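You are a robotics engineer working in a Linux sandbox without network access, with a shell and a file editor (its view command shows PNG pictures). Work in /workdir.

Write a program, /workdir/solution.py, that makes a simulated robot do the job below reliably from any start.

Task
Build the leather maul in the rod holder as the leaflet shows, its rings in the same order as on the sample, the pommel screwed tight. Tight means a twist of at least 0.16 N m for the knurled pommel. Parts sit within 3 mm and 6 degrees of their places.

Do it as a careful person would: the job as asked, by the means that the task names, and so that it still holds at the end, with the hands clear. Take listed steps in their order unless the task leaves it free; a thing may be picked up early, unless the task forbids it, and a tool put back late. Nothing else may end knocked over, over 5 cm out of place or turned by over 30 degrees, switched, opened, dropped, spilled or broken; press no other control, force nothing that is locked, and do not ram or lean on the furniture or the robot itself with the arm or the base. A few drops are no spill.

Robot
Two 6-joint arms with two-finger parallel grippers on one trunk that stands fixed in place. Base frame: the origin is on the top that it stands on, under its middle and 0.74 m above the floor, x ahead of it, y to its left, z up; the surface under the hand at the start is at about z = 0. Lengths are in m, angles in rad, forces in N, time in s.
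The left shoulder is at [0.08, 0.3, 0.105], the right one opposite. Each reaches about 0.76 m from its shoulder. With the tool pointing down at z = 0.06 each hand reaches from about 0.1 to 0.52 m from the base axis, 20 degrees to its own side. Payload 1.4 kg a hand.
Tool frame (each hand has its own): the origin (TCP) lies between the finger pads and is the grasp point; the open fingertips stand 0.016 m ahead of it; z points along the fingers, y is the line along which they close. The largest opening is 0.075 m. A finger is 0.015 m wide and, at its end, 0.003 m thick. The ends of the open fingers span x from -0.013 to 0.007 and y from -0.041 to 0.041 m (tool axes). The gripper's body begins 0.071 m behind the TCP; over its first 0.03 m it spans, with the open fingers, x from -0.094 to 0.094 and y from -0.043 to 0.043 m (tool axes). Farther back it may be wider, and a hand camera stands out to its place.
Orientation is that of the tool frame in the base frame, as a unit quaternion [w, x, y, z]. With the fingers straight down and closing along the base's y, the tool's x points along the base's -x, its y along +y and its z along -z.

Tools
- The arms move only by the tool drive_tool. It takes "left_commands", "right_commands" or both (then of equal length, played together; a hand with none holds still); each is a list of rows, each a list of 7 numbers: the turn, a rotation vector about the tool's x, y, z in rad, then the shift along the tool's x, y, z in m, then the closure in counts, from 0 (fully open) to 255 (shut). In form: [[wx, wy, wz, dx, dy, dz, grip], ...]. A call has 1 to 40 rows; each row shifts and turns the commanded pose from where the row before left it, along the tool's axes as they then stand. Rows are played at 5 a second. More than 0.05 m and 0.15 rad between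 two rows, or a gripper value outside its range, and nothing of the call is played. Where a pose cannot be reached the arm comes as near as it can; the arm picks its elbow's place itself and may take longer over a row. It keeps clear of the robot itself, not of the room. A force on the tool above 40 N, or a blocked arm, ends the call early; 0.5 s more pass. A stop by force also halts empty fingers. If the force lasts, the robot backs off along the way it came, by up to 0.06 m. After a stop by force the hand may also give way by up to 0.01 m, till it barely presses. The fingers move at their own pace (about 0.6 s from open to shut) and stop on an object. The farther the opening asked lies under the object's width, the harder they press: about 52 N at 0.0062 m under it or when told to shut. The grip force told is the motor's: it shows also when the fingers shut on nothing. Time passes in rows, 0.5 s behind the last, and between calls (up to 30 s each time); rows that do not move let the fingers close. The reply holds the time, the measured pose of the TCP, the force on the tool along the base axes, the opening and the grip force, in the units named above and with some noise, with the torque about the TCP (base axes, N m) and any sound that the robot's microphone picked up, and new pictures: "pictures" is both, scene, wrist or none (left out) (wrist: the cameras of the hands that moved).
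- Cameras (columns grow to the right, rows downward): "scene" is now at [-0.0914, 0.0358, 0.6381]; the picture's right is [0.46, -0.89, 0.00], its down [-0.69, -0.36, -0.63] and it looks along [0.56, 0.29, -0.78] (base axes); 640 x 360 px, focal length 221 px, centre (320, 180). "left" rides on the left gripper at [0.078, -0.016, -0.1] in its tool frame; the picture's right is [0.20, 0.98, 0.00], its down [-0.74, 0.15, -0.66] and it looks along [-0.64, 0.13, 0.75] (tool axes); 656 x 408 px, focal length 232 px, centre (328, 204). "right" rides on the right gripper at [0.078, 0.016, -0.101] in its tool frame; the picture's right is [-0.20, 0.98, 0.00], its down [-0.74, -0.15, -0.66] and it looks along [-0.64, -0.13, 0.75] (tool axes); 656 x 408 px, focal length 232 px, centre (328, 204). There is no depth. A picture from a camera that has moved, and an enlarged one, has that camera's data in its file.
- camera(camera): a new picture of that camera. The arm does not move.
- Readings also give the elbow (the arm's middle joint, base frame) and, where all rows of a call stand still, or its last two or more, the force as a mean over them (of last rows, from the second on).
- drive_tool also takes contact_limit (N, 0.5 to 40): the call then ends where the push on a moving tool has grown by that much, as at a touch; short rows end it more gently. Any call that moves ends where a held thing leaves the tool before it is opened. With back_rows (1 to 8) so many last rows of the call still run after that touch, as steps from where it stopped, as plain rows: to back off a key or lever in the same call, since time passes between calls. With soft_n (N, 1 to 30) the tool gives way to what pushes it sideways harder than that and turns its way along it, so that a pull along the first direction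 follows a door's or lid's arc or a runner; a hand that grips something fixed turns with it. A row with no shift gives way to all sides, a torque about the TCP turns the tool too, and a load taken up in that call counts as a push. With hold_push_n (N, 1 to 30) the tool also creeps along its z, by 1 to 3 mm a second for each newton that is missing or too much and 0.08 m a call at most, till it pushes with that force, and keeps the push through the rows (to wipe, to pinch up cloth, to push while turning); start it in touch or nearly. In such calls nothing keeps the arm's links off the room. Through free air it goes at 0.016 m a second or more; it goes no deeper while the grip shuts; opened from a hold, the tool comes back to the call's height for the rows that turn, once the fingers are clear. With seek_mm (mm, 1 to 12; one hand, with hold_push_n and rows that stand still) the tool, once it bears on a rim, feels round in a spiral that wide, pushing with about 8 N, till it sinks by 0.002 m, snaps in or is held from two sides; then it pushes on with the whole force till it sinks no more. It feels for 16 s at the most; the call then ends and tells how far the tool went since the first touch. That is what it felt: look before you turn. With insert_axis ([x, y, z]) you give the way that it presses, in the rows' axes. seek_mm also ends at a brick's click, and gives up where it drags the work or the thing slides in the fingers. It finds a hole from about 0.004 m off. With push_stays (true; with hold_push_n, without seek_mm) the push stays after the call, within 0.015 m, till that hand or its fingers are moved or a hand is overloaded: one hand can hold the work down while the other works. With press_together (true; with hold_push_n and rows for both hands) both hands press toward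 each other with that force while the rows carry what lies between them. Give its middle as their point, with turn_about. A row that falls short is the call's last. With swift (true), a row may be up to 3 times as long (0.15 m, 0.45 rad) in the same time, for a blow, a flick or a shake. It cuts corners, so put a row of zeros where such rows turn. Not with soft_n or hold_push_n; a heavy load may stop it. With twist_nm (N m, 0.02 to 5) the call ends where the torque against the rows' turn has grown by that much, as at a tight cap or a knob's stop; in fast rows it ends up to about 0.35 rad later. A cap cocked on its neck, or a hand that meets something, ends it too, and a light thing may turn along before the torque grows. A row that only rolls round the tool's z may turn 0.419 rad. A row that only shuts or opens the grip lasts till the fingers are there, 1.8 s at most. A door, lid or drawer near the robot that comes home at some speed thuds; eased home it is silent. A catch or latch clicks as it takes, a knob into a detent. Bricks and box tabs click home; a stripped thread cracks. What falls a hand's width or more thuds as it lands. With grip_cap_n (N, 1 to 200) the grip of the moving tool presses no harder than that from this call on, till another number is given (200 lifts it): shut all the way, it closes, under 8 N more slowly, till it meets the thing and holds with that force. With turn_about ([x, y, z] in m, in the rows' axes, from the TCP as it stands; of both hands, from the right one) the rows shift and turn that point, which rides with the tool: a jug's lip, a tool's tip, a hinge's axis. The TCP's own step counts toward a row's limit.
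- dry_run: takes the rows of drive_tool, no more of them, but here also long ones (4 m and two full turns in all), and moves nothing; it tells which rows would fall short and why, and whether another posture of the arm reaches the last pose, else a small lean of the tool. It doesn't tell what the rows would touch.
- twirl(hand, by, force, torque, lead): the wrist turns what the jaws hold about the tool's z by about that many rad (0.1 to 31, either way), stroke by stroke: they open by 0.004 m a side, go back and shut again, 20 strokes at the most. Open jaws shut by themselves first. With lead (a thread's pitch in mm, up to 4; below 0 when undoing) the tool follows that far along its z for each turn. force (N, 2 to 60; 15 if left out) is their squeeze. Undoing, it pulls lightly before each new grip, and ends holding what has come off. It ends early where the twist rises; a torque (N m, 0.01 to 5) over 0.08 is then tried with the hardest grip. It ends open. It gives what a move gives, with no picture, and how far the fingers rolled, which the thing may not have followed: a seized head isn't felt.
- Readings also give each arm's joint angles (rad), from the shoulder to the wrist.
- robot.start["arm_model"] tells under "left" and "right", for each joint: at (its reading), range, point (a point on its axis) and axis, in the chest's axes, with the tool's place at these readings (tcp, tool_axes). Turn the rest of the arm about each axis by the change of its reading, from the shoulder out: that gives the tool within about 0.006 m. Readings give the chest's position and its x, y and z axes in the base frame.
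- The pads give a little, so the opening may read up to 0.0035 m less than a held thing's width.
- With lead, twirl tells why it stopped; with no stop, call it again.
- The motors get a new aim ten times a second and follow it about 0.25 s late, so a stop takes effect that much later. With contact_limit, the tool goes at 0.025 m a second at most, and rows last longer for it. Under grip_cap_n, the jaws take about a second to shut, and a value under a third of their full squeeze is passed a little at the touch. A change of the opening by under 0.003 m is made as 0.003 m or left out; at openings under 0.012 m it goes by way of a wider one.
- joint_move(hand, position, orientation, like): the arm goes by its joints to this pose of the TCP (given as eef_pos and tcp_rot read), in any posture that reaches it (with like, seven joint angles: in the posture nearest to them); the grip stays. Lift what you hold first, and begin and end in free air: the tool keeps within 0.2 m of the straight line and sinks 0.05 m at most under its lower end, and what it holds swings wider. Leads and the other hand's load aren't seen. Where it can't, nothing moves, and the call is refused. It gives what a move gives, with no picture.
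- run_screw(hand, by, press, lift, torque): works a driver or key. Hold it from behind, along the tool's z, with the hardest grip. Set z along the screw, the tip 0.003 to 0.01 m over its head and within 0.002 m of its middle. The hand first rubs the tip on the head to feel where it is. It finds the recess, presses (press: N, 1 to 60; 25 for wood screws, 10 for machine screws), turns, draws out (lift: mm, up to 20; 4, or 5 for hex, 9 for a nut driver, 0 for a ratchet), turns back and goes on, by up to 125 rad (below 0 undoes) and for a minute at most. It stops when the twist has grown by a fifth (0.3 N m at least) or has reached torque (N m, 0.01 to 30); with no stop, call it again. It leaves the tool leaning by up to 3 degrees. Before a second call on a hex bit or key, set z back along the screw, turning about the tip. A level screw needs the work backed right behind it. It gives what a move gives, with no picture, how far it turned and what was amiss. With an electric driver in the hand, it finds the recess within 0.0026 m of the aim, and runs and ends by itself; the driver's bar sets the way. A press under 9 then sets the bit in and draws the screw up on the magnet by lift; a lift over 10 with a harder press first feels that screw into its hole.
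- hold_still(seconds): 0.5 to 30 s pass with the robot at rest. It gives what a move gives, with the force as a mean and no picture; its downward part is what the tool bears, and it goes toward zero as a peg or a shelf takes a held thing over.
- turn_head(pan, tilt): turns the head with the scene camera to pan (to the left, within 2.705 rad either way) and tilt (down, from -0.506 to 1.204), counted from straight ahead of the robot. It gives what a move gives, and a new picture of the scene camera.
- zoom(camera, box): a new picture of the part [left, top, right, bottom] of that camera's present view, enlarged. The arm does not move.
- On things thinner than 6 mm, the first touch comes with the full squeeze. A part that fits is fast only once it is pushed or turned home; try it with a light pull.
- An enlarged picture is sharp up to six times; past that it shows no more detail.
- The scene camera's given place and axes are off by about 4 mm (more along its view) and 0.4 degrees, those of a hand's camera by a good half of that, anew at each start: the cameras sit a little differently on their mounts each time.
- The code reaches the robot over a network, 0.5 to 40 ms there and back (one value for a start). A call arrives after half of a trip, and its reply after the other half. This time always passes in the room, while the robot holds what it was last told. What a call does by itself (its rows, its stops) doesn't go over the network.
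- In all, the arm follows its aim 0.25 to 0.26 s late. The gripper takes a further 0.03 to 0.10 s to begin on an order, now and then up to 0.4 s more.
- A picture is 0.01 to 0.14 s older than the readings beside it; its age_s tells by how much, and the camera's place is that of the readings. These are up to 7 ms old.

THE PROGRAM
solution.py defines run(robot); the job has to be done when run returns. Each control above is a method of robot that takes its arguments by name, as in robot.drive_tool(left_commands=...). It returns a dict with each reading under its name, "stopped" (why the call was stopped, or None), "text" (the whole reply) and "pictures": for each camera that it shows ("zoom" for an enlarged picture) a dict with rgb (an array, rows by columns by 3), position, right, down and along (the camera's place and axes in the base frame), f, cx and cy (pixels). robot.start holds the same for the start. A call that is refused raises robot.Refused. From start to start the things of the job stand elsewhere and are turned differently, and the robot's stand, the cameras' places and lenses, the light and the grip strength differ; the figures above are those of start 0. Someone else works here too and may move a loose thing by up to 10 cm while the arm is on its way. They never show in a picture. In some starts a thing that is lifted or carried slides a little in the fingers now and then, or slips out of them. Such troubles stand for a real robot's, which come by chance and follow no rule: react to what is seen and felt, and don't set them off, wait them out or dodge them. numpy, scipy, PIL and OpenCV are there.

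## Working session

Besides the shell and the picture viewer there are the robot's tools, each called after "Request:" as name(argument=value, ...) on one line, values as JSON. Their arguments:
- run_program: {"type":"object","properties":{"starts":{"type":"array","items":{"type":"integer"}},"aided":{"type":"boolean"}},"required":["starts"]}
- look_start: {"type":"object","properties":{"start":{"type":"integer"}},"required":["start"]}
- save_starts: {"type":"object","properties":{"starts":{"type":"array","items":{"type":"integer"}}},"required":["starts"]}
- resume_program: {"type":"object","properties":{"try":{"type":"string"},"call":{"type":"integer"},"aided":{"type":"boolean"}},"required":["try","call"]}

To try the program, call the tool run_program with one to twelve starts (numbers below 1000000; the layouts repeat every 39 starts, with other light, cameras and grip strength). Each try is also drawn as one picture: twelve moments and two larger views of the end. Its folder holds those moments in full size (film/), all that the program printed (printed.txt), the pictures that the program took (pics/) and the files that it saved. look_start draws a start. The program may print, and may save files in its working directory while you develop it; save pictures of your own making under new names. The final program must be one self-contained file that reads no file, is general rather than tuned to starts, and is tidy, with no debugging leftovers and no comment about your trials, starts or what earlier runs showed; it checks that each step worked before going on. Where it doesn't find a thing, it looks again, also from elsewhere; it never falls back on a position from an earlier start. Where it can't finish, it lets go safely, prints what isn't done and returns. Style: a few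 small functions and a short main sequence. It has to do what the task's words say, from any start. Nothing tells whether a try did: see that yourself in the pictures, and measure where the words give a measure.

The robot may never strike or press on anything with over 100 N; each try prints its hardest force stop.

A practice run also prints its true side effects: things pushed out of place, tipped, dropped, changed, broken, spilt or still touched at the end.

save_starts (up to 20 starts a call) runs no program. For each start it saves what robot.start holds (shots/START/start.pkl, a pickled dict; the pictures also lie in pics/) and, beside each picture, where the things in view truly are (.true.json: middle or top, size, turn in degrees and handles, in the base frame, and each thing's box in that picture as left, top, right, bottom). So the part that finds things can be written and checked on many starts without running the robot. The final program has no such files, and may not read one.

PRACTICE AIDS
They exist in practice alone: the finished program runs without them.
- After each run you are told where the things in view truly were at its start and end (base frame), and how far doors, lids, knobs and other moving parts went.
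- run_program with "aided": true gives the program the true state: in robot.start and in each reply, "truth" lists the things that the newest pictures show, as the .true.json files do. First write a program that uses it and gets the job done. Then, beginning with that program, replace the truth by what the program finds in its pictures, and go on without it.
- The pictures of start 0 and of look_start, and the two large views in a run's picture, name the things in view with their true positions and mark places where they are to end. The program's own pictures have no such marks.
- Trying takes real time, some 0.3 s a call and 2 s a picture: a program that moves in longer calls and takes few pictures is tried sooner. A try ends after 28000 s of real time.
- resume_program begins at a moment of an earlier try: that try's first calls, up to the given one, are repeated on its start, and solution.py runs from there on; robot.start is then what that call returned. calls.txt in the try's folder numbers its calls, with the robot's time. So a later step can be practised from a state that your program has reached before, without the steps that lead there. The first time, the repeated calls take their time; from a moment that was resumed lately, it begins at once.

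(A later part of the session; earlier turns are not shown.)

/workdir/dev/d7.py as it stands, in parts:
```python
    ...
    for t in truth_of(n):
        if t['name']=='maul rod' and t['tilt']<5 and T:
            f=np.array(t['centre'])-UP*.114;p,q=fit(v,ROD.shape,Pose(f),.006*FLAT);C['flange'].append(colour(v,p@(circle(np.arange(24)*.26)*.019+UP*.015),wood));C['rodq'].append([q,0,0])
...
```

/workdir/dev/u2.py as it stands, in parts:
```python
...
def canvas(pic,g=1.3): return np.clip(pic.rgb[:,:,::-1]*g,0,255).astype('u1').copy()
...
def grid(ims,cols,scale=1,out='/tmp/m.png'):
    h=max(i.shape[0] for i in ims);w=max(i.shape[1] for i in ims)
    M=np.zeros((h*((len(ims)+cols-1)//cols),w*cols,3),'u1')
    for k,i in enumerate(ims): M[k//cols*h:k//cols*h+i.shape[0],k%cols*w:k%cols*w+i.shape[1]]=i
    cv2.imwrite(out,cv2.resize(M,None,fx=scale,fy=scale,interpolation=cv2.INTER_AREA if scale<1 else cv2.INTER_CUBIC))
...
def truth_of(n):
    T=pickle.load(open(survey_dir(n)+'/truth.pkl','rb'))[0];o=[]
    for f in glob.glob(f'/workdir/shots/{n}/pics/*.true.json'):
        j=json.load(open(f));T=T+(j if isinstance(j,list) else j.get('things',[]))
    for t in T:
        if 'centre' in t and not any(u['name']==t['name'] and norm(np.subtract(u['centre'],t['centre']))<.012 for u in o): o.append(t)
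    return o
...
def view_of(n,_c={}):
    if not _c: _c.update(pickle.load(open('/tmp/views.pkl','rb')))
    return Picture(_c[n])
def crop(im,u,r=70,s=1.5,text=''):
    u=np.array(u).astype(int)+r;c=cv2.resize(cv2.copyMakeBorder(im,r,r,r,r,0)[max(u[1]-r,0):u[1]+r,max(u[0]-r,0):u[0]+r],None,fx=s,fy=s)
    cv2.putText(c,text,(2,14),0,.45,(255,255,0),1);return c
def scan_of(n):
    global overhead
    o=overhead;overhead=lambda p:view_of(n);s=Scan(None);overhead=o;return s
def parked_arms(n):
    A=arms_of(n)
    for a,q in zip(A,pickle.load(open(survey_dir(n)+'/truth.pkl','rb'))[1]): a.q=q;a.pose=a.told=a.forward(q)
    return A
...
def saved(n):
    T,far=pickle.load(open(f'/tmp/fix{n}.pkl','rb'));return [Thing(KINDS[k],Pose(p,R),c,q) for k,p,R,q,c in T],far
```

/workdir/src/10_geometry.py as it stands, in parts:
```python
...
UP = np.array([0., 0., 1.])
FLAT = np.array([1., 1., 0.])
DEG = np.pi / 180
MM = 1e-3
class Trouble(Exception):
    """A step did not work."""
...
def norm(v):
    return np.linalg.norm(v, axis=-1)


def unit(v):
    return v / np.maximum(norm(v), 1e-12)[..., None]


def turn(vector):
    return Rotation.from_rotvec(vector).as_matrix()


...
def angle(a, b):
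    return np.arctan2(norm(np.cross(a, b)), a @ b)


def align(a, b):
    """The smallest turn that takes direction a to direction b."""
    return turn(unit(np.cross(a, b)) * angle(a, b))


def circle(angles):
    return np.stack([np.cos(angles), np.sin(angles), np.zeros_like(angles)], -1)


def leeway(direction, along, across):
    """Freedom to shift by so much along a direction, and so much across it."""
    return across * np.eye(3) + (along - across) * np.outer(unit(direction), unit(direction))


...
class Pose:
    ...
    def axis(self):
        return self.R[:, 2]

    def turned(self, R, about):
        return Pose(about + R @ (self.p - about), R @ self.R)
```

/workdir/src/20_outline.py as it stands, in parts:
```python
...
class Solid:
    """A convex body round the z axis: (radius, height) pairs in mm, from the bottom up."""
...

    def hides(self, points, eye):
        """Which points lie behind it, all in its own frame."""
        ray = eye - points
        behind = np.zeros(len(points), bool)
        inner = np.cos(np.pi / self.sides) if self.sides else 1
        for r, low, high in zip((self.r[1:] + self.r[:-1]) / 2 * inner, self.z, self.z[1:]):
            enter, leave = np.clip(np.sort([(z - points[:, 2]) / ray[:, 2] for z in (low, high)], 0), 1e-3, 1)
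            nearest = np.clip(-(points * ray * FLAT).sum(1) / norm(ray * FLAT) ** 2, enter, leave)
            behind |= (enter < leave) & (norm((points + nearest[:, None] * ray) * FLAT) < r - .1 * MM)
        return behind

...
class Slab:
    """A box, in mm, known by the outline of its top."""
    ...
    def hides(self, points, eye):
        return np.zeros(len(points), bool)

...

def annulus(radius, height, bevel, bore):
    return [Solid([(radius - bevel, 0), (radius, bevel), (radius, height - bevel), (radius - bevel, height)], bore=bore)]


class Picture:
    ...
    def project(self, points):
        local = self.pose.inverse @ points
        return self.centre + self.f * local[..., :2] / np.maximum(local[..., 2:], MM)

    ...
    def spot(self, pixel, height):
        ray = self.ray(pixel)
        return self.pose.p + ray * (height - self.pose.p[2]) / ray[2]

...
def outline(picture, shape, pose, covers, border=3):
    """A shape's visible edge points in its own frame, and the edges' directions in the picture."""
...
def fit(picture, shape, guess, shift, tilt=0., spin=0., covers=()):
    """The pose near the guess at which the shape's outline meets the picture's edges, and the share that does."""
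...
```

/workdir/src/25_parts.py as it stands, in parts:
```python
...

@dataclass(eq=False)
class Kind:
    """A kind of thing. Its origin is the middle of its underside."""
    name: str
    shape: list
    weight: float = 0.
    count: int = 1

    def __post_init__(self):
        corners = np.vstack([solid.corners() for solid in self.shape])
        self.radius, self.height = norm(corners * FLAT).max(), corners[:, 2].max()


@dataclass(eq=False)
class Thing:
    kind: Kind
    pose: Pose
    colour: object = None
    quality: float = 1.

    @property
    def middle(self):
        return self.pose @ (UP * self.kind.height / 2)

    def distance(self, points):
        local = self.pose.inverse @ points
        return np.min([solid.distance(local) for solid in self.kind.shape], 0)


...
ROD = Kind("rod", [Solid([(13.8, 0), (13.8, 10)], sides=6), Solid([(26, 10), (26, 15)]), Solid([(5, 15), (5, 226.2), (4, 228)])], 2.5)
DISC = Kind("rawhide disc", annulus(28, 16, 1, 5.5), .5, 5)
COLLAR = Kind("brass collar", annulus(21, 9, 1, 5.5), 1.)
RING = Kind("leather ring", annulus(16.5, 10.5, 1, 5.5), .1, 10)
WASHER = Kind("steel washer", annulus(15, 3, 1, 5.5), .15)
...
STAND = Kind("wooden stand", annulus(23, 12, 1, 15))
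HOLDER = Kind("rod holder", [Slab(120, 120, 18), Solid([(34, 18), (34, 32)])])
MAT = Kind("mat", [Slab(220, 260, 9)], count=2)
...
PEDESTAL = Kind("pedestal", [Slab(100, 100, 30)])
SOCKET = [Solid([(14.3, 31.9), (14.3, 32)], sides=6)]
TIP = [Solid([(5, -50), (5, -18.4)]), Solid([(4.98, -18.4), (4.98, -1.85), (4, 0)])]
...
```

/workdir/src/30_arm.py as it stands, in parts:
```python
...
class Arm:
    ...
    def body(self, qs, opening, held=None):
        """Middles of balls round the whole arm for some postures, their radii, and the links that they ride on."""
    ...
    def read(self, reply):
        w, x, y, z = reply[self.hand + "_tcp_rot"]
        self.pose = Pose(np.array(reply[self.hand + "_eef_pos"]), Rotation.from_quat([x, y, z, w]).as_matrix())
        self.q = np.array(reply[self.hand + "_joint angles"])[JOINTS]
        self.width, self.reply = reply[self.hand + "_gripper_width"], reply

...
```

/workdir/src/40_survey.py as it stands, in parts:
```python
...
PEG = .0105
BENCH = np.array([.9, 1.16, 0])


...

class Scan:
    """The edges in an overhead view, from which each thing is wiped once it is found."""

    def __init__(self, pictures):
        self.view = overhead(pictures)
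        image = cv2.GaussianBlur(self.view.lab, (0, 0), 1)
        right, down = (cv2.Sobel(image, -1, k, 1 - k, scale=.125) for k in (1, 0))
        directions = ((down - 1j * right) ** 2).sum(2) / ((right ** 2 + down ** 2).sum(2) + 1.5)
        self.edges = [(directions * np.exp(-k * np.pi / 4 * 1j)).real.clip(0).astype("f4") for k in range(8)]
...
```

View /tmp/m.png

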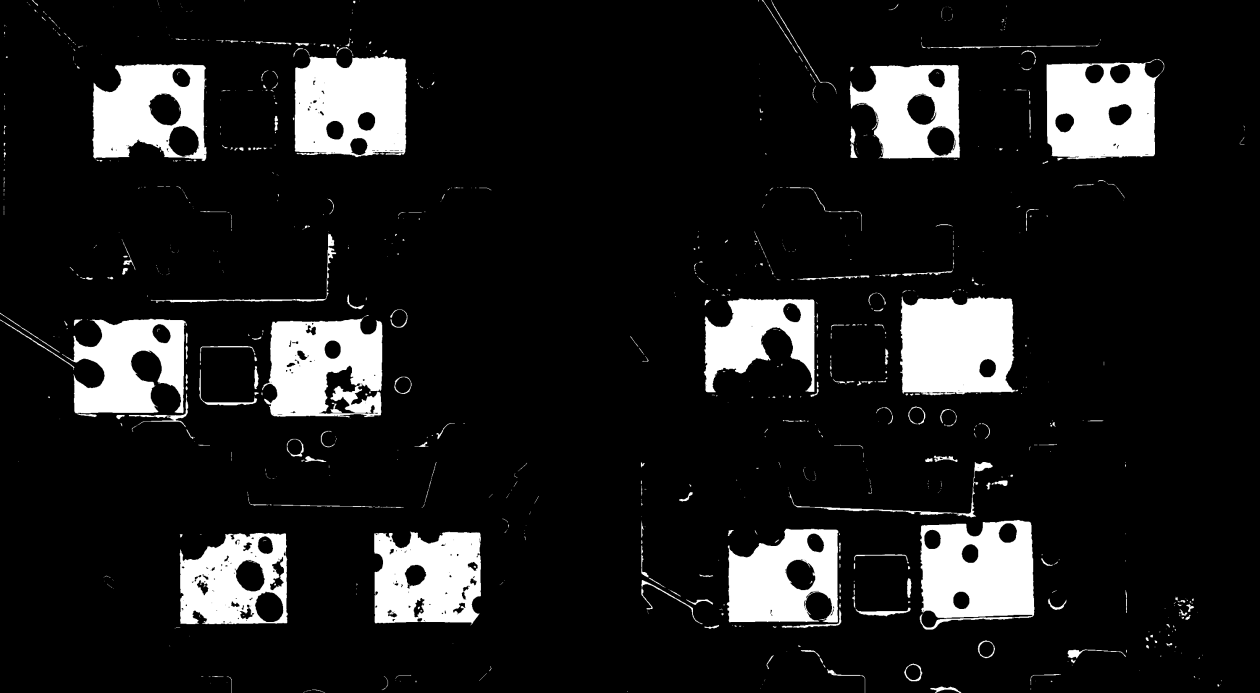

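```bash
cd /workdir; python - <<'E'
s=open('src/25_parts.py').read()
a=s.index('DOME =');b=s.index('SOCKET =')
s=s[:a]+'''STEEL = [(-.1, -.2, -.1), (-.1, -.2, -.2)]
BRASS = [(.15, .72, -.17), (.14, .55, -.2), (.08, .5, -.03)]
LEATHERS = {"black": (-.11, -.25, -.34), "red": (.85, -.18, -.36), "brown": (.25, .08, -.26), "tan": (.11, .18, -.04)}
DOME = [(15, 0), (18, 3.2), (18, 17.5), (14.6, 23.5), (13.5, 24.5), (7, 27), (.5, 28.3)]
ROD = Kind("rod", [Solid([(13.8, 0), (13.8, 10)], sides=6), Solid([(26, 10), (26, 15)]), Solid([(5, 15), (5, 226.2), (4, 228)])],
           STEEL, 2.5)
DISC = Kind("rawhide disc", annulus(28, 16, 5.5), [(-.03, .01, .02)], .5, 5)
COLLAR = Kind("brass collar", annulus(21, 9, 5.5), BRASS, 1.)
RING = Kind("leather ring", annulus(16.5, 10.5, 5.5), list(LEATHERS.values()), .1, 10)
WASHER = Kind("steel washer", annulus(15, 3, 5.5), STEEL, .15)
POMMEL = Kind("pommel", [Solid(DOME)], BRASS, 1.5)
STAND = Kind("wooden stand", annulus(23, 12, 15), [(.16, .18, -.12)])
HOLDER = Kind("rod holder", [Slab(120, 120, 18), Solid([(34, 18), (34, 32)])])
MAT = Kind("mat", [Slab(220, 260, 9)], [(.02, -.06, -.09)])
LEAFLET = Kind("leaflet", [Slab(304, 425, 0)])
SAMPLE = Kind("sample", [Solid([(28, 35), (28, 115)]), Solid([(21, 115), (21, 124)]), Solid([(16.5, 124), (16.5, 229)]),
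                         Solid([(r, z + 232) for r, z in DOME])])
PEDESTAL = Kind("pedestal", [Slab(100, 100, 30)], [(.22, .2, -.15)])
'''+s[b:]
s=s.replace("    shape: list\n    weight","    shape: list\n    tints: list = ()\n    weight")
s=s.replace('''        self.radius, self.height = norm(corners * FLAT).max(), corners[:, 2].max()
''','''        self.radius, self.height = norm(corners * FLAT).max(), corners[:, 2].max()

    def off_colour(self, colours):
        return np.min([norm(colours - np.float32(tint)) for tint in self.tints], 0)
''')
open('src/25_parts.py','w').write(s)
s=open('src/20_outline.py').read()
s=s.replace("def annulus(radius, height, bevel, bore):\n    return [Solid([(radius - bevel, 0), (radius, bevel), (radius, height - bevel), (radius - bevel, height)], bore=bore)]","def annulus(radius, height, bore):\n    return [Solid([(radius - 1, 0), (radius, 1), (radius, height - 1), (radius - 1, height)], bore=bore)]")
open('src/20_outline.py','w').write(s)

s=open('src/40_survey.py').read()
s=s[:s.index('class Scan')]
s+='''def tint(rgb, wood):
    """Colour against the wood's, as logarithms: red to green, green to blue, and a third of the lightness."""
    return np.log((rgb + 8) / (wood + 8)) @ np.float32([[1, 0, 0], [-1, 1, 1 / 3], [0, -1, 0]])


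class Scan:
    """The edges and colours in an overhead view, from which each thing is wiped once it is found."""

    def __init__(self, view, wood):
        image = cv2.GaussianBlur(view.lab, (0, 0), 1)
        right, down = (cv2.Sobel(image, -1, k, 1 - k, scale=.125) for k in (1, 0))
        directions = ((down - 1j * right) ** 2).sum(2) / ((right ** 2 + down ** 2).sum(2) + 1.5)
        self.edges = [(directions * np.exp(-k * np.pi / 4 * 1j)).real.clip(0).astype("f4") for k in range(8)]
        self.view, self.colours = view, tint(cv2.blur(view.rgb.astype("f4"), (3, 3)), wood).astype("f4")
        self.open = (view.rgb.max(2) > 0).astype("u1")

    def patch(self, points):
        hull = cv2.convexHull(self.view.project(points).clip(-1e4, 1e4).astype("i4"))
        return cv2.fillConvexPoly(np.zeros_like(self.open), hull, 1)

    def wipe(self, thing):
        for solid in thing.kind.shape:
            self.open[cv2.dilate(self.patch(thing.pose @ solid.corners()), np.ones((5, 5))) > 0] = 0

    def wipe_arm(self, arm):
        points, radii, _ = arm.body(arm.q, arm.opening)
        for point, radius in zip(points[0], radii):
            if point[2] < self.view.pose.p[2] - .1:
                self.open[self.patch(point + .9 * radius * circle(np.arange(16) * .39)) > 0] = 0

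    def areas(self, mask):
        """The pixels of a mask's connected areas, the largest first."""
        labels, _ = ndimage.label(cv2.morphologyEx(mask * self.open, cv2.MORPH_OPEN, np.ones((7, 7))))
        return [np.argwhere(labels == k)[:, ::-1] for k in np.argsort(-np.bincount(labels[labels > 0], minlength=3))[:2]]

    def search(self, kind, attitudes, step=.004):
        """Poses all over the bench at which a kind's outline lies on edges of its colour, with their scores, the best first."""
        tinted = (kind.off_colour(self.colours) < .12).astype("u1") if kind.tints else self.open
        mask = self.open * cv2.dilate(cv2.erode(tinted, np.ones((2, 2))), np.ones((8, 8)))
        edges = np.array([cv2.dilate(way * mask, cv2.getStructuringElement(cv2.MORPH_ELLIPSE, (5, 5))) for way in self.edges])
        cells, offsets = np.mgrid[.05:.7:.2, -.7:.8:.2].transpose(1, 2, 0), np.arange(-.1, .0999, step)
        scores = np.zeros((len(attitudes), cells.shape[0], len(offsets), cells.shape[1], len(offsets)))
        for k, i, j in np.ndindex(len(attitudes), *cells.shape[:2]):
            pose = attitudes[k] + np.r_[cells[i, j], 0]
            points, along = outline(self.view, kind.shape, pose, (), border=-200)
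            pixels = self.view.project((pose @ points)[:, None] + offsets[:, None] * FLAT).clip(0, self.view.size - 1).astype(int)
            ways = np.round(np.arctan2(along[:, 1], along[:, 0]) * 8 / np.pi).astype(int) % 8
            scores[k, i, :, j] = edges[ways[:, None, None], pixels[:, :, None, 1], pixels[:, None, :, 0]].sum(0) / max(len(ways), 50)
        scores = scores.reshape(len(attitudes), len(cells) * len(offsets), -1)
        best = cv2.GaussianBlur(scores.max(0), (3, 3), .5)
        spots = np.argwhere(best == ndimage.maximum_filter(best, 7))
        return [(best[i, j], attitudes[scores[:, i, j].argmax()] + np.r_[cells[0, 0] - .1 + [i * step, j * step], 0])
                for i, j in spots[np.argsort(-best[tuple(spots.T)])[:kind.count + 3]]]

    def fixture(self, kind, guesses, spin):
        """The best match for a thing that stands flat on the bench."""
        pose, quality = max((fit(self.view, kind.shape, pose, .004 * FLAT, 0, spin) for pose in guesses), key=lambda pair: pair[1])
        if quality < .2:
            raise Trouble(f"the {kind.name} is not in sight")
        return Thing(kind, pose, quality=quality)


def headings(first, last, step, pose=Pose(np.zeros(3))):
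    return [pose.turned(turn(UP * yaw * DEG), np.zeros(3)) for yaw in range(first, last, step)]


def box(name, low, high):
    low, high = np.array(low), np.array(high)
    return Thing(Kind(name, [Slab(*(high - low) / MM)]), Pose(np.r_[(low + high)[:2] / 2, low[2]]))


def find_top(scan):
    """The wooden top, from its far left corner."""
    wooden = cv2.erode((norm(scan.colours * [1, 1, .3]) < .08).astype("u1"), np.ones((5, 5)))
    corner = scan.view.spot(np.array([np.argmax(wooden.mean(0) > .12), np.argmax(wooden.mean(1) > .05)]) - 2, 0)
    return box("bench", corner - [.9, 1.16, .1], corner)


def find_leaflet(scan, top):
    paper = (scan.colours[..., 2] > 0) & (scan.colours[..., 1] < -.07)
    pixels = scan.areas(cv2.dilate(paper * scan.patch(top.corners), np.ones((5, 5))))[0]
    if len(pixels) < 20000:
        raise Trouble("the leaflet is not in sight")
    left, right = (scan.view.spot(pixels[(pixels @ [side, 2]).argmax()] - [2 * side, 2], 0) for side in (-1, 1))
    R = align(np.array([0., 1., 0.]), left - right) @ turn([0, -60 * DEG, 0])
    return Thing(LEAFLET, Pose((left + right) / 2 + R[:, 0] * .152, R))


def find_mats(scan):
    for pixels in scan.areas(MAT.off_colour(scan.colours) < .055):
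        if len(pixels) > 10000:
            middle, (width, length), degrees = cv2.minAreaRect(pixels)
            R = turn(-UP * (degrees + 90 * (width < length)) * DEG)
            yield scan.fixture(MAT, [Pose(scan.view.spot(np.array(middle), MAT.height) * FLAT, R)], .01)


def find_fixtures(scan, top):
    leaflet = find_leaflet(scan, top)
    scan.wipe(leaflet)
    holder = scan.fixture(HOLDER, [pose for _, pose in scan.search(HOLDER, headings(-45, 45, 15))], .06)
    scan.wipe(holder)
    sample = scan.fixture(SAMPLE, [pose for _, pose in scan.search(SAMPLE, headings(0, 1, 1))], 0)
    scan.wipe(sample)
    pedestal = scan.fixture(PEDESTAL, [pose + sample.pose.p for pose in headings(-45, 45, 15)], .1)
    return [holder, sample, leaflet, pedestal, *find_mats(scan)]


def ground(fixed, points):
    """The height of the bench, or of a mat or a plate, under some points."""
    return np.max([thing.kind.shape[0].height * MM * (thing.distance(points * FLAT + UP * MM) < 0)
                   for thing in fixed if thing.kind in (MAT, HOLDER, PEDESTAL)], 0)


def resting(fixed, kind, place):
    """How a round thing can rest at a place: flat, or leaning on an edge."""
    around, radius = circle(np.arange(36) * np.pi / 18), kind.shape[0].r[0]
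    heights = ground(fixed, place + radius * around)
    step, share = heights.max(), np.mean(heights > 0)
    levels = [step] * int(share > .35) + [0] * int(share < .25)
    poses = [Pose(place * FLAT + UP * (level + PEG * (kind is WASHER))) for level in levels]
    if 0 < share < .7:
        slope = np.arcsin(min(step / radius / (1 + max(np.cos(np.pi * share), 0)), .7))
        poses.append(Pose(place * FLAT + UP * radius * np.sin(slope), turn(np.cross(unit(heights @ around), UP) * slope)))
    return poses


def settle(scan, fixed, kind, guess):
    """Fits a part where a search has seen it, resting on whatever is there."""
    view, rim, fits = scan.view, UP * min(kind.height, .015), []
    pixel = view.project(guess @ rim)
    for pose in resting(fixed, kind, guess.p):
        pose += view.spot(pixel, (pose @ rim)[2]) - pose @ rim
        fits.append(fit(view, kind.shape, pose, .003 * FLAT, .06 * (pose.axis[2] < 1)))
    pose, quality = max(fits, key=lambda pair: pair[1])
    face = pose @ (rim + circle(np.arange(24) * .26) * kind.radius * .8)
    colour = np.median(sample(scan.colours, view.project(face)), 0)
    return Thing(kind, pose, colour, quality - max(kind.off_colour(colour) - .07, 0) * 2)


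def find_round(scan, fixed, wanted):
    """The round things that lie flat or lean on an edge."""
    hits = [(score, kind, pose) for kind in wanted for score, pose in scan.search(kind, [Pose(UP * (.005 + PEG * (kind is WASHER)))])]
    found = []
    for part in sorted((settle(scan, fixed, kind, pose) for score, kind, pose in hits if score > .35), key=lambda part: -part.quality):
        if all(norm(part.middle - other.middle) > .025 for other in found):
            found.append(part)
    return found
'''
s=s.replace("BENCH = np.array([.9, 1.16, 0])\n","")
open('src/40_survey.py','w').write(s)
s=open('src/25_parts.py').read()
s=s.replace('''    def distance(self, points):
        local''','''    @property
    def corners(self):
        return self.pose @ np.vstack([solid.corners() for solid in self.kind.shape])

    def distance(self, points):
        local''')
open('src/25_parts.py','w').write(s)
s=open('dev/u2.py').read()
a=s.index('def scan_of');b=s.index('def parked_arms')
s=s[:a]+'''def scan_of(n):
    v=view_of(n);return Scan(v,np.median(v.rgb[550:700,700:1000],(0,1)).astype('f4'))
'''+s[b:]
open('dev/u2.py','w').write(s)
E
cat > dev/d5.py <<'E'
from u2 import *
import time
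for n in map(int,sys.argv[1:]):
    t0=time.time();s=scan_of(n);TT=truth_of(n);H=np.array([t['centre'] for t in TT if t['name']=='rod holder'][0])*FLAT;o=[]
    top=find_top(s);far=top.corners.max(0)
    s.open&=s.patch(np.vstack([top.corners[:4],top.corners[:4]+[.3,0,0]]))
    for a in parked_arms(n): s.wipe_arm(a)
    try: fixed=find_fixtures(s,top)
    except Trouble as e: print(n,e);continue
    o+=[((far-H)[:2]*1e3).round(),'S%s'%((fixed[1].pose.p-H)[:2]*1e3).round(),'L%s'%((fixed[2].pose.p-H)[:2]*1e3).round(),[round(f.quality,2) for f in fixed[:2]+fixed[3:]]]
    o+=['M%s'%(((m.pose.p-H)[:2]*1e3).round()) for m in fixed[4:]];o.append('\n  ')
    P=find_round(s,fixed,[DISC,COLLAR,RING,WASHER,POMMEL,STAND]);off=fixed[0].pose.p-H
    for kind in(DISC,COLLAR,RING,WASHER,POMMEL,STAND):
        Q=[round(float(p.quality),2) for p in P if p.kind is kind]+[0]*11;o.append('%s %s/%s'%(kind.name[-4:],Q[kind.count-1],Q[kind.count]))
    for t in TT:
        if t['name'] in('rawhide disc','brass collar','leather ring'):
            p=min(P,key=lambda p:norm(p.middle-off-t['centre']));d=p.middle-off-t['centre'];tl=angle(p.pose.axis,UP)/DEG;tt=min(t['tilt'],180-t['tilt'])
            if p.kind.name!=t['name'] or norm(d)>.011 or abs(tl-tt)>8: o.append('\n     !%s %s tilt %d: %s %s tilt %d q%.2f'%(t['name'],t['centre'],tt,p.kind.name,(d*1e3).round(),tl,p.quality))
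    print(n,*o,flush=True)
    pickle.dump(([(t.kind.name,t.pose.p,t.pose.R,t.quality,t.colour) for t in fixed+P],far),open(f'/tmp/fix{n}.pkl','wb'))
E
cd dev; export OMP_NUM_THREADS=1; (python d5.py $(seq 0 19) > /tmp/a.txt 2>&1 &  python d5.py $(seq 20 38) > /tmp/b.txt 2>&1; wait); cat /tmp/a.txt /tmp/b.txt | tr -s ' ' | tr -d ',' | sed 's/\b0\././g'
```

```text
0 the mat is not in sight
1 the mat is not in sight
2 [427. 570.] S[280. 268.] L[266. -41.] [.7 .44 .61 .55 .63] M[ 20. -238.] M[ 14. 226.] 
 disc .61/0 llar .76/0 ring .69/.28 sher .68/.35 mmel .43/0 tand 0/0
3 [443. 594.] S[297. 313.] L[287. 11.] [.69 .43 .59 .5 .53] M[ 29. -238.] M[ 22. 238.] 
 disc .67/-.41 llar .82/0 ring .73/.29 sher .74/.4 mmel .75/0 tand .41/0
4 [449. 602.] S[279. 320.] L[286. -23.] [.48 .42 .44 .39 .41] M[ 38. -241.] M[ 27. 240.] 
 disc .17/-.15 llar .44/0 ring .63/.18 sher .66/.33 mmel .63/0 tand .38/0 
 !rawhide disc [.118 .422 .008] tilt 0: rawhide disc [ 93. -24. 7.] tilt 17 q0.78 
 !rawhide disc [.39 .674 .008] tilt 0: rawhide disc [ 3. 12. .] tilt 0 q0.66 
 !brass collar [.46 .449 .009] tilt 13: brass collar [10. 10. -4.] tilt 0 q0.44
5 [440. 595.] S[302. 320.] L[270. -18.] [.62 .66 .61 .42 .53] M[ 17. -235.] M[ 20. 238.] 
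 disc .49/0 llar .82/0 ring .68/.17 sher .71/.36 mmel .65/0 tand .39/0 
 !rawhide disc [.412 .478 .013] tilt 11: rawhide disc [10. 7. -5.] tilt 0 q0.49
6 [429. 581.] S[283. 316.] L[272. -33.] [.72 .52 .61 .56 .65] M[ 16. -239.] M[ 14. 232.] 
 disc -.02/0 llar .78/0 ring .57/.19 sher .67/.33 mmel .6/0 tand .45/0 
 !rawhide disc [.142 .377 .008] tilt 0: rawhide disc [-14. 122. .] tilt 0 q0.74
7 [445. 584.] S[296. 304.] L[302. -2.] [.77 .42 .67 .55 .57] M[ 39. -235.] M[ 25. 233.] 
 disc .68/0 llar .81/0 ring .51/0 sher .72/.36 mmel .56/0 tand .47/0 
 !leather ring [.468 .018 .01] tilt 18: leather ring [ 5. -2. -5.] tilt 0 q0.51
8 [439. 587.] S[271. 293.] L[301. -46.] [.78 .61 .55 .55 .54] M[ 28. -227.] M[ 16. 236.] 
 disc .69/0 llar .66/0 ring .68/0 sher .65/.36 mmel .58/0 tand .43/0
9 [426. 582.] S[271. 268.] L[282. -18.] [.69 .6 .55 .51 .53] M[ 19. -232.] M[ 16. 234.] 
 disc .51/.16 llar .84/0 ring .74/.27 sher .64/.36 mmel .71/0 tand .51/0
10 [427. 585.] S[246. 309.] L[265. 5.] [.74 .69 .57 .51 .25] M[ 19. -234.] M[ 33. 193.] 
 disc .64/0 llar .81/0 ring .75/.24 sher .72/.36 mmel .49/0 tand .52/0
11 [437. 601.] S[285. 286.] L[275. -30.] [.82 .41 .61 .67] M[ 13. -223.] 
 disc .46/.19 llar .79/0 ring .73/.23 sher .73/.36 mmel .5/0 tand .42/0 
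 !rawhide disc [.254 .342 .017] tilt 0: rawhide disc [ 6. 8. -9.] tilt 0 q0.69 
 !rawhide disc [.254 .252 .017] tilt 0: rawhide disc [ 5. 5. -9.] tilt 0 q0.72 
 !rawhide disc [.4 .353 .017] tilt 0: rawhide disc [ 8. 8. -9.] tilt 0 q0.70 
 !rawhide disc [.329 .297 .017] tilt 0: rawhide disc [ 7. 7. -9.] tilt 0 q0.70 
 !rawhide disc [.213 .455 .015] tilt 17: rawhide disc [ 2. 9. -7.] tilt 0 q0.46
12 [442. 590.] S[289. 300.] L[269. 8.] [.59 .45 .52 .43 .22] M[ 18. -236.] M[ 42. 194.] 
 disc .59/.23 llar .81/0 ring .25/.16 sher .68/.35 mmel .78/0 tand .5/0 
 !leather ring [.149 .022 .005] tilt 0: rawhide disc [-5. 10. 3.] tilt 0 q0.23
13 [443. 585.] S[279. 283.] L[271. -7.] [.65 .45 .59 .42 .59] M[ 36. -235.] M[ 21. 231.] 
 disc .25/0 llar .8/0 ring .27/.26 sher .74/.37 mmel .75/0 tand .42/0 
 !leather ring [.224 .045 .012] tilt 30: steel washer [-5. -2. -.] tilt 0 q0.37
14 [428. 593.] S[279. 269.] L[277. -15.] [.83 .5 .65 .54 .66] M[ 16. -228.] M[ 17. 241.] 
 disc .7/.02 llar .82/0 ring .21/0 sher .7/.36 mmel .54/0 tand .47/0 
 !leather ring [.446 -.184 .012] tilt 28: leather ring [ -12. -132. 2.] tilt 0 q0.81
15 [440. 605.] S[292. 299.] L[294. 5.] [.71 .46 .53 .53 .38] M[ 28. -217.] M[ 33. 226.] 
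 disc .65/0 llar .84/0 ring .71/.19 sher .73/.35 mmel .45/0 tand .5/0
16 [437. 595.] S[296. 311.] L[302. -34.] [.65 .31 .4 .49 .21] M[ 23. -227.] M[ 47. 200.] 
 disc .48/-.15 llar .76/0 ring 0/0 sher .69/.36 mmel .62/0 tand .49/0 
 !rawhide disc [.163 .468 .015] tilt 16: rawhide disc [ 1. 5. -7.] tilt 0 q0.48 
 !brass collar [.417 .453 .005] tilt 0: brass collar [-6. -5. 8.] tilt 2 q0.76
17 [433. 602.] S[292. 288.] L[271. -23.] [.71 .46 .61 .67 .37] M[ 16. -229.] M[ 25. 223.] 
 disc .65/0 llar .78/0 ring .67/.29 sher .71/.36 mmel .44/0 tand .46/0 
 !brass collar [.468 .435 .005] tilt 0: brass collar [-8. -3. 9.] tilt 0 q0.78
18 the mat is not in sight
19 [438. 593.] S[248. 278.] L[257. -34.] [.77 .65 .57 .64 .53] M[ 16. -235.] M[ 20. 237.] 
 disc .71/.16 llar .81/0 ring .73/.26 sher .7/.36 mmel .48/0 tand .42/.3
20 [427. 588.] S[292. 307.] L[282. -36.] [.69 .66 .6 .59 .75] M[ 25. -222.] M[ 16. 237.] 
 disc .69/.26 llar .81/0 ring .22/.19 sher .7/.36 mmel .48/0 tand .44/0 
 !leather ring [.185 .032 .014] tilt 0: leather ring [ . -. -.] tilt 26 q0.71
21 [430. 585.] S[273. 306.] L[262. -12.] [.72 .47 .58 .57 .71] M[ 17. -237.] M[ 20. 234.] 
 disc .58/.18 llar .79/0 ring .26/0 sher .69/.36 mmel .51/0 tand .44/0 
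 !leather ring [.217 -.12 .013] tilt 33: leather ring [ 43. -83. 1.] tilt 0 q0.77
22 [431. 593.] S[269. 274.] L[281. 10.] [.84 .63 .67 .61 .7] M[ 20. -229.] M[ 17. 241.] 
 disc .71/.1 llar .86/0 ring .33/0 sher .73/.36 mmel .47/0 tand .48/0
23 [436. 583.] S[295. 304.] L[291. -41.] [.68 .33 .54 .56 .72] M[ 21. -237.] M[ 19. 235.] 
 disc .54/0 llar .7/0 ring .77/0 sher .74/.35 mmel .53/0 tand .44/0
24 [430. 589.] S[284. 300.] L[267. -14.] [.73 .42 .58 .52 .6] M[ 17. -232.] M[ 19. 235.] 
 disc .66/0 llar .79/0 ring .67/0 sher .62/.35 mmel .55/0 tand .42/0
25 [427. 593.] S[267. 307.] L[257. -14.] [.84 .62 .58 .72 .75] M[ 24. -233.] M[ 16. 239.] 
 disc .7/.18 llar .81/0 ring .24/0 sher .73/.35 mmel .6/0 tand .47/0
26 [422. 595.] S[262. 286.] L[251. .] [.76 .66 .56 .53 .74] M[ 15. -222.] M[ 8. 240.] 
 disc .64/0 llar .85/0 ring .74/.31 sher .73/.36 mmel .58/0 tand .49/0
27 [422. 584.] S[239. 265.] L[253. -15.] [.7 .69 .54 .46 .47] M[ 16. -229.] M[ 35. 212.] 
 disc .41/.17 llar .84/0 ring .78/.25 sher .71/.36 mmel .47/0 tand .54/.33 
 !rawhide disc [.311 .527 .016] tilt 17: rawhide disc [ 1. -2. -8.] tilt 0 q0.41
28 [437. 592.] S[272. 275.] L[246. -14.] [.83 .58 .54 .71 .67] M[ 22. -232.] M[ 21. 239.] 
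 disc .73/0 llar .83/0 ring .76/.32 sher .73/.35 mmel .64/0 tand .46/0
29 [439. 590.] S[298. 315.] L[286. -49.] [.8 .48 .66 .63 .5] M[ 18. -233.] M[ 20. 237.] 
 disc .78/0 llar .79/.33 ring .75/.25 sher .71/.34 mmel 0/0 tand .46/.35
30 [452. 600.] S[272. 274.] L[274. -15.] [.75 .61 .67 .63 .4] M[ 32. -232.] M[ 27. 235.] 
 disc .78/.23 llar .45/0 ring .3/0 sher .78/.34 mmel .54/0 tand .39/0 
 !brass collar [.458 .087 .009] tilt 14: brass collar [ 1. 4. -4.] tilt 0 q0.45 
 !leather ring [.143 -.377 .005] tilt 0: leather ring [ 87. 137. 5.] tilt 21 q0.76
31 [440. 592.] S[262. 315.] L[280. -6.] [.59 .3 .62 .41 .27] M[ 20. -237.] M[ 43. 236.] 
 disc .65/0 llar 0/0 ring .56/.25 sher .66/.36 mmel .73/0 tand .37/0 
 !brass collar [.134 .403 .005] tilt 0: rawhide disc [118. 31. 12.] tilt 1 q0.77
32 [444. 596.] S[259. 312.] L[299. 18.] [.67 .52 .56 .51 .34] M[ 31. -221.] M[ 52. 240.] 
 disc .71/.25 llar .83/0 ring .74/0 sher .7/.35 mmel .51/0 tand .46/0
33 [425. 584.] S[275. 299.] L[256. -43.] [.74 .51 .73 .57 .32] M[ 13. -232.] M[ 25. 173.] 
 disc .69/.16 llar .82/0 ring .74/.24 sher .73/.35 mmel .52/0 tand .42/0 
 !brass collar [.251 .458 .014] tilt 0: brass collar [ 6. 6. -9.] tilt 0 q0.82
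34 [429. 584.] S[246. 297.] L[279. .] [.68 .55 .67 .5 .27] M[ 19. -234.] M[ 43. 231.] 
 disc .56/0 llar .81/0 ring .71/0 sher .71/.34 mmel .62/0 tand .44/0 
 !rawhide disc [.193 .47 .013] tilt 10: rawhide disc [ 2. 3. -5.] tilt 0 q0.58
35 [435. 589.] S[264. 308.] L[288. 12.] [.66 .54 .67 .61 .74] M[ 20. -235.] M[ 21. 237.] 
 disc .62/0 llar .82/0 ring .72/.22 sher .68/.41 mmel .71/0 tand .43/0
36 [430. 576.] S[249. 275.] L[271. -8.] [.61 .57 .57 .47 .63] M[ 19. -234.] M[ 21. 225.] 
 disc 0/0 llar .83/0 ring .27/.15 sher .68/.36 mmel .63/0 tand .53/0 
 !rawhide disc [.035 .454 .008] tilt 0: rawhide disc [125. -7. 6.] tilt 13 q0.80 
 !leather ring [.165 .076 .012] tilt 30: leather ring [-33. -59. -7.] tilt 0 q0.74
37 [441. 596.] S[263. 304.] L[282. -2.] [.7 .68 .66 .55 .5] M[ 22. -234.] M[ 23. 238.] 
 disc .68/.05 llar .84/0 ring .75/.28 sher .74/.37 mmel .48/0 tand .43/.38
38 [417. 579.] S[261. 304.] L[273. -9.] [.63 .55 .58 .43 .23] M[ 12. -254.] M[ 34. 192.] 
 disc .37/0 llar .83/0 ring .72/.28 sher .67/.42 mmel .44/0 tand .59/0 
 !rawhide disc [.302 .475 .017] tilt 19: rawhide disc [ 6. 2. -9.] tilt 0 q0.37 
 !leather ring [.397 -.28 .005] tilt 0: leather ring [-9. 12. 9.] tilt 0 q0.72
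```

```bash
cd /workdir; python - <<'E'
s=open('src/40_survey.py').read()
a=s.index('    def areas(self');b=s.index('    def search(')
s=s[:a]+'''    def areas(self, mask):
        """The pixels of a mask's two largest areas."""
        mask = cv2.morphologyEx(mask * self.open, cv2.MORPH_OPEN, np.ones((9, 9)))
        labels = ndimage.label(cv2.dilate(mask, np.ones((25, 25))))[0] * mask
        return [np.argwhere(labels == k)[:, ::-1] for k in np.argsort(-np.bincount(labels[labels > 0], minlength=3))[:2]]

'''+s[b:]
s=s.replace("[:kind.count + 3]]]","[:kind.count + 4]]]")
s=s.replace(".003 * FLAT, .06 * (pose.axis[2] < 1)))\n    pose, quality = max(fits, key=lambda pair: pair[1])",".003 * FLAT, .12 * (pose.axis[2] < 1)))\n    pose, quality = max(fits, key=lambda pair: pair[1] + .05 * (pair[0].axis[2] == 1))")
s=s.replace("if 0 < share < .7:","if 0 < share < .75:")
s=s.replace('''    hits = [(score, kind, pose) for kind in wanted for score, pose in scan.search(kind, [Pose(UP * (.005 + PEG * (kind is WASHER)))])]
''','''    attitudes = [Pose(UP * .007)] + headings(0, 360, 90, Pose(UP * .007, turn([.42, 0, 0])))
    hits = [(score, kind, pose) for kind in wanted for score, pose in scan.search(kind, attitudes)]
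''')
s=s.replace("if all(norm(part.middle - other.middle) > .025 for other in found):","if part.quality > .3 and all(norm(part.middle - other.middle) > .025 for other in found):")
open('src/40_survey.py','w').write(s)
s=open('dev/d5.py').read()
a=s.index("    o+=[((far");b=s.index("    P=find_round")
s=s[:a]+"""    for m in fixed[4:]:
        d=(m.pose.p-fixed[0].pose.p)*1e3
        if abs(d[0]-22)>16 or abs(abs(d[1])-234)>9 or m.quality<.4: o.append('M%s %.2f'%(d.round(),m.quality))
    if len(fixed)<6: o.append('nomat')
"""+s[b:]
s=s.replace("o.append('%s %s/%s'%(kind.name[-4:],Q[kind.count-1],Q[kind.count]))","o+=['%s %s/%s'%(kind.name[-4:],Q[kind.count-1],Q[kind.count])]*(Q[kind.count-1]<.42-.07*(kind is STAND) or Q[kind.count]>.38)").replace("print(n,*o,flush=True)","o and print(n,*o,flush=True)").replace("norm(d)>.011","norm(d)>.013")
open('dev/d5.py','w').write(s)
E
cd dev; cat > all.sh <<'E'
export OMP_NUM_THREADS=1; (python $1 $(seq 0 19) > /tmp/a.txt 2>&1 &  python $1 $(seq 20 38) > /tmp/b.txt 2>&1; wait); cat /tmp/a.txt /tmp/b.txt | tr -s ' ' | tr -d ',' | sed 's/\b0\././g'
E
time sh all.sh d5.py
```

```text
0 the mat is not in sight
2 tand 0/0
3 M[ 25. -246. .] .34 sher .74/.39
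4 M[ 29. -244. .] .39 disc 0/0 
 !rawhide disc [.118 .422 .008] tilt 0: rawhide disc [ 93. -25. 8.] tilt 18 q0.79 
 !brass collar [.46 .449 .009] tilt 13: brass collar [10. 10. -4.] tilt 0 q0.45
6 disc 0/0 
 !rawhide disc [.142 .377 .008] tilt 0: rawhide disc [-14. 122. .] tilt 0 q0.74
10 M[ 35. 212. .] .50 sher .72/.46
12 ring 0/0 
 !leather ring [.149 .022 .005] tilt 0: leather ring [-43. 76. .] tilt 0 q0.72
13 disc 0/0 ring 0/0 
 !leather ring [.224 .045 .012] tilt 30: leather ring [ 44. -79. 2.] tilt 0 q0.76 
 !rawhide disc [.147 .386 .008] tilt 0: rawhide disc [106. -83. 9.] tilt 0 q0.80
15 M[ 35. 216. .] .41
16 M[ 43. 194. .] .21 ring 0/0
18 M[ 18. 256. .] .23
20 M[ 29. -224. .] .59 ring 0/0
21 ring 0/0 
 !leather ring [.217 -.12 .013] tilt 33: leather ring [ 43. -83. 1.] tilt 0 q0.77
22 ring .33/0
25 ring 0/0
30 M[ 16. 231. .] .40 ring .3/0 
 !leather ring [.143 -.377 .005] tilt 0: leather ring [ 87. 137. 5.] tilt 24 q0.73
31 llar 0/0 
 !brass collar [.134 .403 .005] tilt 0: rawhide disc [118. 31. 12.] tilt 0 q0.75
32 M[ 44. 235. .] .34 sher .7/.39
33 M[ 41. 173. .] .36
34 M[ 49. 235. .] .37 
 !rawhide disc [.193 .47 .013] tilt 10: rawhide disc [ 2. 3. -5.] tilt 0 q0.58
35 sher .68/.41
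36 disc 0/0 ring .3/0 
 !rawhide disc [.035 .454 .008] tilt 0: rawhide disc [125. -8. 7.] tilt 13 q0.80 
 !leather ring [.165 .076 .012] tilt 30: leather ring [-33. -59. -7.] tilt 0 q0.74
38 M[ 18. -249. .] .41 M[ 25. 214. .] .29 sher .67/.41 
 !rawhide disc [.302 .475 .017] tilt 19: rawhide disc [ 2. -4. -9.] tilt 0 q0.43 
 !leather ring [.397 -.28 .005] tilt 0: leather ring [-9. 12. 9.] tilt 0 q0.72
real	5m33.106s
user	10m50.409s
sys	0m2.534s
```

```bash
cd /workdir/dev; rm -f /tmp/m.png; python -c "
from u2 import *
ims=[];im2=[]
for n in (0,10,16,33,38):
    s=scan_of(n);v=s.view;H=np.array([t['centre'] for t in truth_of(n) if t['name']=='rod holder'][0])*FLAT
    m=MAT.off_colour(s.colours)<.055;im=canvas(v,1.3);im[m]=im[m]*.6+[0,100,0]
    ims.append(crop(im,v.project(H+[.02,.235,0]),180,.8,str(n)))
for n,p in((12,[.149,.022,.005]),(13,[.224,.045,.012]),(21,[.217,-.12,.013]),(36,[.165,.076,.012]),(38,[.397,-.28,.005])):
    s=scan_of(n);v=s.view;u=v.project(np.array(p));r=s.search(RING,[Pose(UP*.007)]+headings(0,360,90,Pose(UP*.007,turn([.42,0,0]))))
    c=s.colours[int(u[1])-25:int(u[1])+25,int(u[0])-25:int(u[0])+25].reshape(-1,3)
    sc=[(round(float(a),2),round(float(t.quality),2),t.colour) for a,b in r if norm((b.p-p)*FLAT)<.02 for t in [settle(s,saved(n)[0],RING,b)]];print(n,sc)
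    im2.append(crop(canvas(v,1.3),u,48,3,str(n)))
grid(ims+im2,5,1)
"
```

```text
12 []
13 []
21 []
36 []
38 [(0.76, 0.72, array([-0.1 , -0.25, -0.37], dtype=float32))]
```

View /tmp/m.png

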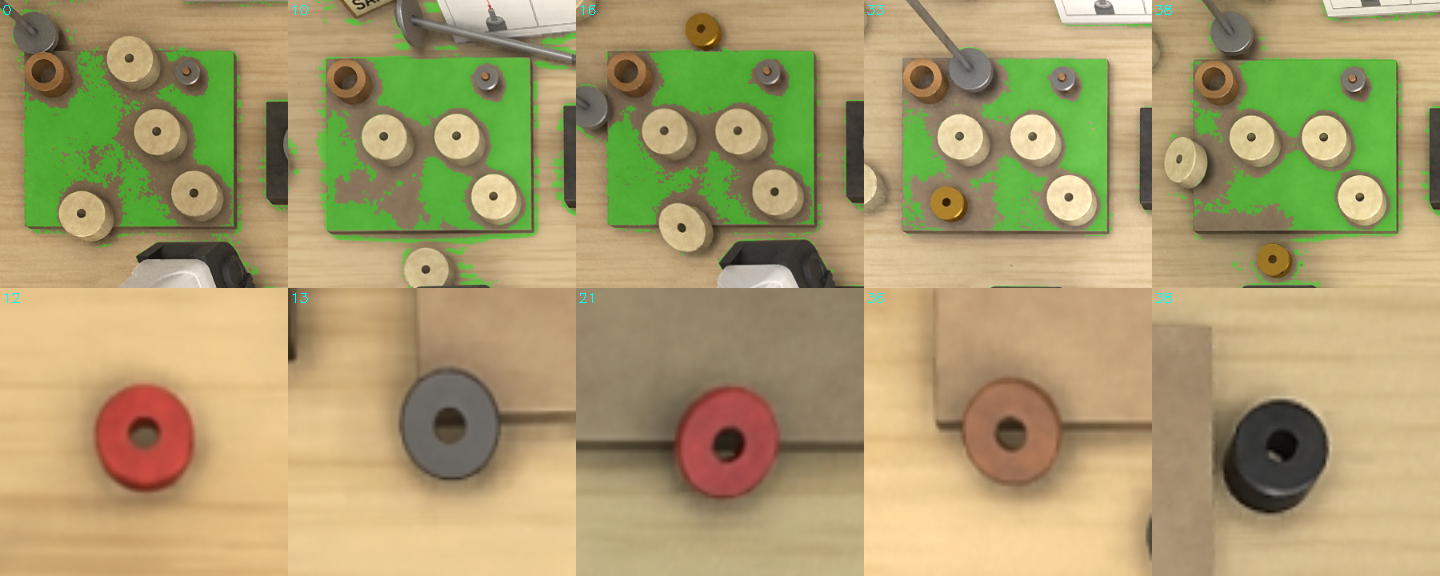

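```bash
cd /workdir; python - <<'E'
s=open('src/25_parts.py').read()
s=s.replace('''        return np.min([norm(colours - np.float32(tint)) for tint in self.tints], 0)
''','''        return np.min([unlike(colours, tint) for tint in self.tints], 0)
''')
s=s.replace('''@dataclass(eq=False)
class Kind:''','''def unlike(colours, tint):
    """How far colours lie from a tint, allowing for a white sheen on it."""
    off, sheen = colours - np.float32(tint), np.float32([-.1, -.2, 0]) - np.float32(tint)
    return norm(off - (off @ sheen / (sheen @ sheen)).clip(0, .35)[..., None] * sheen)


@dataclass(eq=False)
class Kind:''')
s=s.replace('STEEL = [(-.1, -.2, -.1), (-.1, -.2, -.2)]','STEEL = [(-.1, -.2, -.18)]').replace('BRASS = [(.15, .72, -.17), (.14, .55, -.2), (.08, .5, -.03)]','BRASS = [(.15, .75, -.17), (.15, .6, -.24), (.08, .5, -.03)]')
s=s.replace('[Slab(220, 260, 9)], [(.02, -.06, -.09)])','[Slab(220, 260, 9)])')
open('src/25_parts.py','w').write(s)
s=open('src/40_survey.py').read()
a=s.index('def find_mats');b=s.index('def find_fixtures')
s=s[:a]+'''def find_mats(scan):
    for pixels in scan.areas(norm((scan.colours - [.025, -.06, -.11]) * [1, 1.2, .5]) < .055):
        if len(pixels) > 10000:
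            middle = scan.view.spot((pixels.min(0) + pixels.max(0)) / 2, MAT.height) * FLAT
            guesses = [pose + middle + shift for pose in headings(-4, 5, 4) for shift in .014 * circle(np.arange(4) * np.pi / 2)]
            yield scan.fixture(MAT, guesses, .03, .01)


'''+s[b:]
s=s.replace("def fixture(self, kind, guesses, spin):","def fixture(self, kind, guesses, spin, shift=.004):").replace("pose, .004 * FLAT, 0, spin)","pose, shift * FLAT, 0, spin)")
s=s.replace("if score > .35), key","if score > .42), key").replace("part.quality > .3 and","part.quality > .33 and")
open('src/40_survey.py','w').write(s)
E
cd dev; time sh all.sh d5.py
```

```text
0 ring .67/.42
1 ring .79/.47
2 tand 0/0
3 sher .74/.39
4 M[ 29. -244. .] .39 disc 0/0 llar 0/0 mmel .64/.49 
 !rawhide disc [.118 .422 .008] tilt 0: rawhide disc [ 93. -25. 8.] tilt 18 q0.79 
 !brass collar [.46 .449 .009] tilt 13: pommel [-2. -2. 8.] tilt 36 q0.49
6 disc 0/0 
 !rawhide disc [.142 .377 .008] tilt 0: rawhide disc [-14. 122. .] tilt 0 q0.74
7 ring .5/.39 
 !leather ring [.468 .018 .01] tilt 18: leather ring [ 5. -1. -5.] tilt 0 q0.50
10 sher .72/.47
13 disc 0/0 
 !rawhide disc [.147 .386 .008] tilt 0: rawhide disc [106. -83. 9.] tilt 0 q0.80
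14 ring .35/.34 
 !leather ring [.147 -.305 .005] tilt 0: leather ring [-9. 82. .] tilt 0 q0.80
16 ring .74/.39 sher .68/.41
17 tand 0/0
20 M[ 29. -224. .] .59
22 ring .35/0 mmel 0/0
25 ring 0/0
29 ring .75/.51
30 M[ 16. 231. .] .40 ring .42/.4 
 !leather ring [.143 -.377 .005] tilt 0: leather ring [ 87. 137. 5.] tilt 24 q0.73
31 llar 0/0 
 !brass collar [.134 .403 .005] tilt 0: rawhide disc [118. 31. 12.] tilt 0 q0.75
34 
 !rawhide disc [.193 .47 .013] tilt 10: rawhide disc [ 2. 3. -5.] tilt 0 q0.58
35 sher .68/.41
36 disc 0/0 
 !rawhide disc [.035 .454 .008] tilt 0: rawhide disc [125. -8. 7.] tilt 13 q0.80
37 ring .75/.48
real	7m6.407s
user	13m34.931s
sys	0m2.578s
```

```bash
cd /workdir; python - <<'E'
s=open('src/40_survey.py').read()
s=s.replace('''    pose, quality = max(fits, key=lambda pair: pair[1] + .05 * (pair[0].axis[2] == 1))
''','''    if max(quality for _, quality in fits) < .6:
        fits.append(fit(view, kind.shape, guess, .003 * FLAT, .15))
    pose, quality = max(fits, key=lambda pair: pair[1] + .05 * (pair[0].axis[2] == 1))
''')
s+='''

def lying(low, high, step):
    """Attitudes of a thing on its side that rests on two of its rims (radius, height)."""
    R = turn([0, np.pi / 2 + np.arctan2(low[0] - high[0], high[1] - low[1]), 0])
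    return headings(0, 360, step, Pose(-UP * (R @ [low[0], 0, low[1]])[2], R))


def find_rod(scan, fixed):
    """The rod, standing or else lying."""
    view, fits = scan.view, []
    for _, pose in scan.search(ROD, [Pose(UP * .004)])[:3]:
        foot = view.spot(view.project(pose.p), ground(fixed, pose.p + .01 * circle(np.arange(6))).max())
        fits += [fit(view, ROD.shape, Pose(foot, turn(UP * spin)), .003 * FLAT, .005, .1) for spin in (0, .5)]
    if max(quality for _, quality in fits) < .5:
        head = Kind("head", ROD.shape[1:2] + [Solid([(5, 15), (5, 70)])], STEEL)
        for _, pose in scan.search(head, lying((.026, .015), (.005, .226), 10))[:3]:
            fits += [fit(view, ROD.shape, Pose(pose.p, pose.R @ turn(UP * spin)), leeway(pose.p - view.pose.p, .003, .003), .06, .15, scan.covers)
                     for spin in (0, .5)]
    pose, quality = max(fits, key=lambda pair: pair[1])
    return [Thing(ROD, pose, quality=quality)] * (quality > .3)
'''
s=s.replace('''        self.open = (view.rgb.max(2) > 0).astype("u1")
''','''        self.open, self.covers = (view.rgb.max(2) > 0).astype("u1"), []
''').replace('''    def wipe(self, thing):
''','''    def wipe(self, thing):
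        self.covers.append((thing.kind.shape, thing.pose))
''')
open('src/40_survey.py','w').write(s)
s=open('src/20_outline.py').read()
s=s.replace('''    def hides(self, points, eye):
        return np.zeros(len(points), bool)
''','''    def hides(self, points, eye):
        top = UP * self.height * MM
        crossing = points + (eye - points) * (top - points)[:, 2:] / (eye - points)[:, 2:]
        return (points[:, 2] < top[2] - MM) & (self.distance(crossing) < 1e-6)
''')
open('src/20_outline.py','w').write(s)
E
cat > dev/d8.py <<'E'
from u2 import *
import time
for n in map(int,sys.argv[1:]):
    t0=time.time();s=scan_of(n);TT=truth_of(n);H=np.array([t['centre'] for t in TT if t['name']=='rod holder'][0])*FLAT
    top=find_top(s);s.open&=s.patch(np.vstack([top.corners[:4],top.corners[:4]+[.3,0,0]]))
    for a in parked_arms(n): s.wipe_arm(a)
    T,far=saved(n)
    for t in T[:3]: s.wipe(t)
    r=find_rod(s,T);t=[t for t in TT if t['name']=='maul rod'][0]
    if not r: print(n,'none');continue
    r=r[0];d=(r.middle-t['centre']-(T[0].pose.p-H))*1e3;tl=angle(r.pose.axis,UP)/DEG
    if r.quality<.55 or norm(d)>9 or t['tilt']>1: print(n,'q%.2f'%r.quality,d.round(),'tilt %.0f/%d'%(tl,t['tilt']),'%.0fs'%(time.time()-t0))
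    pickle.dump((r.pose.p,r.pose.R),open(f'/tmp/rod{n}.pkl','wb'))
E
cd dev; time sh all.sh d8.py
```

```text
3 q0.45 [-603. -316. 96.] tilt 1/95 11s
7 q0.45 [-621. -464. 98.] tilt 1/96 12s
10 q0.53 [ 1. 3. -4.] tilt 95/96 13s
18 q0.43 [-446. -598. 98.] tilt 1/96 13s
26 q0.42 [-376. -599. 98.] tilt 1/96 11s
30 q0.71 [-4. -1. -1.] tilt 1/3 2s
31 q0.46 [-613. -529. 79.] tilt 0/90 12s
35 q0.53 [. 1. 5.] tilt 95/95 13s
36 q0.41 [-334. -699. 98.] tilt 1/96 12s
real	1m25.234s
user	2m40.878s
sys	0m1.500s
```

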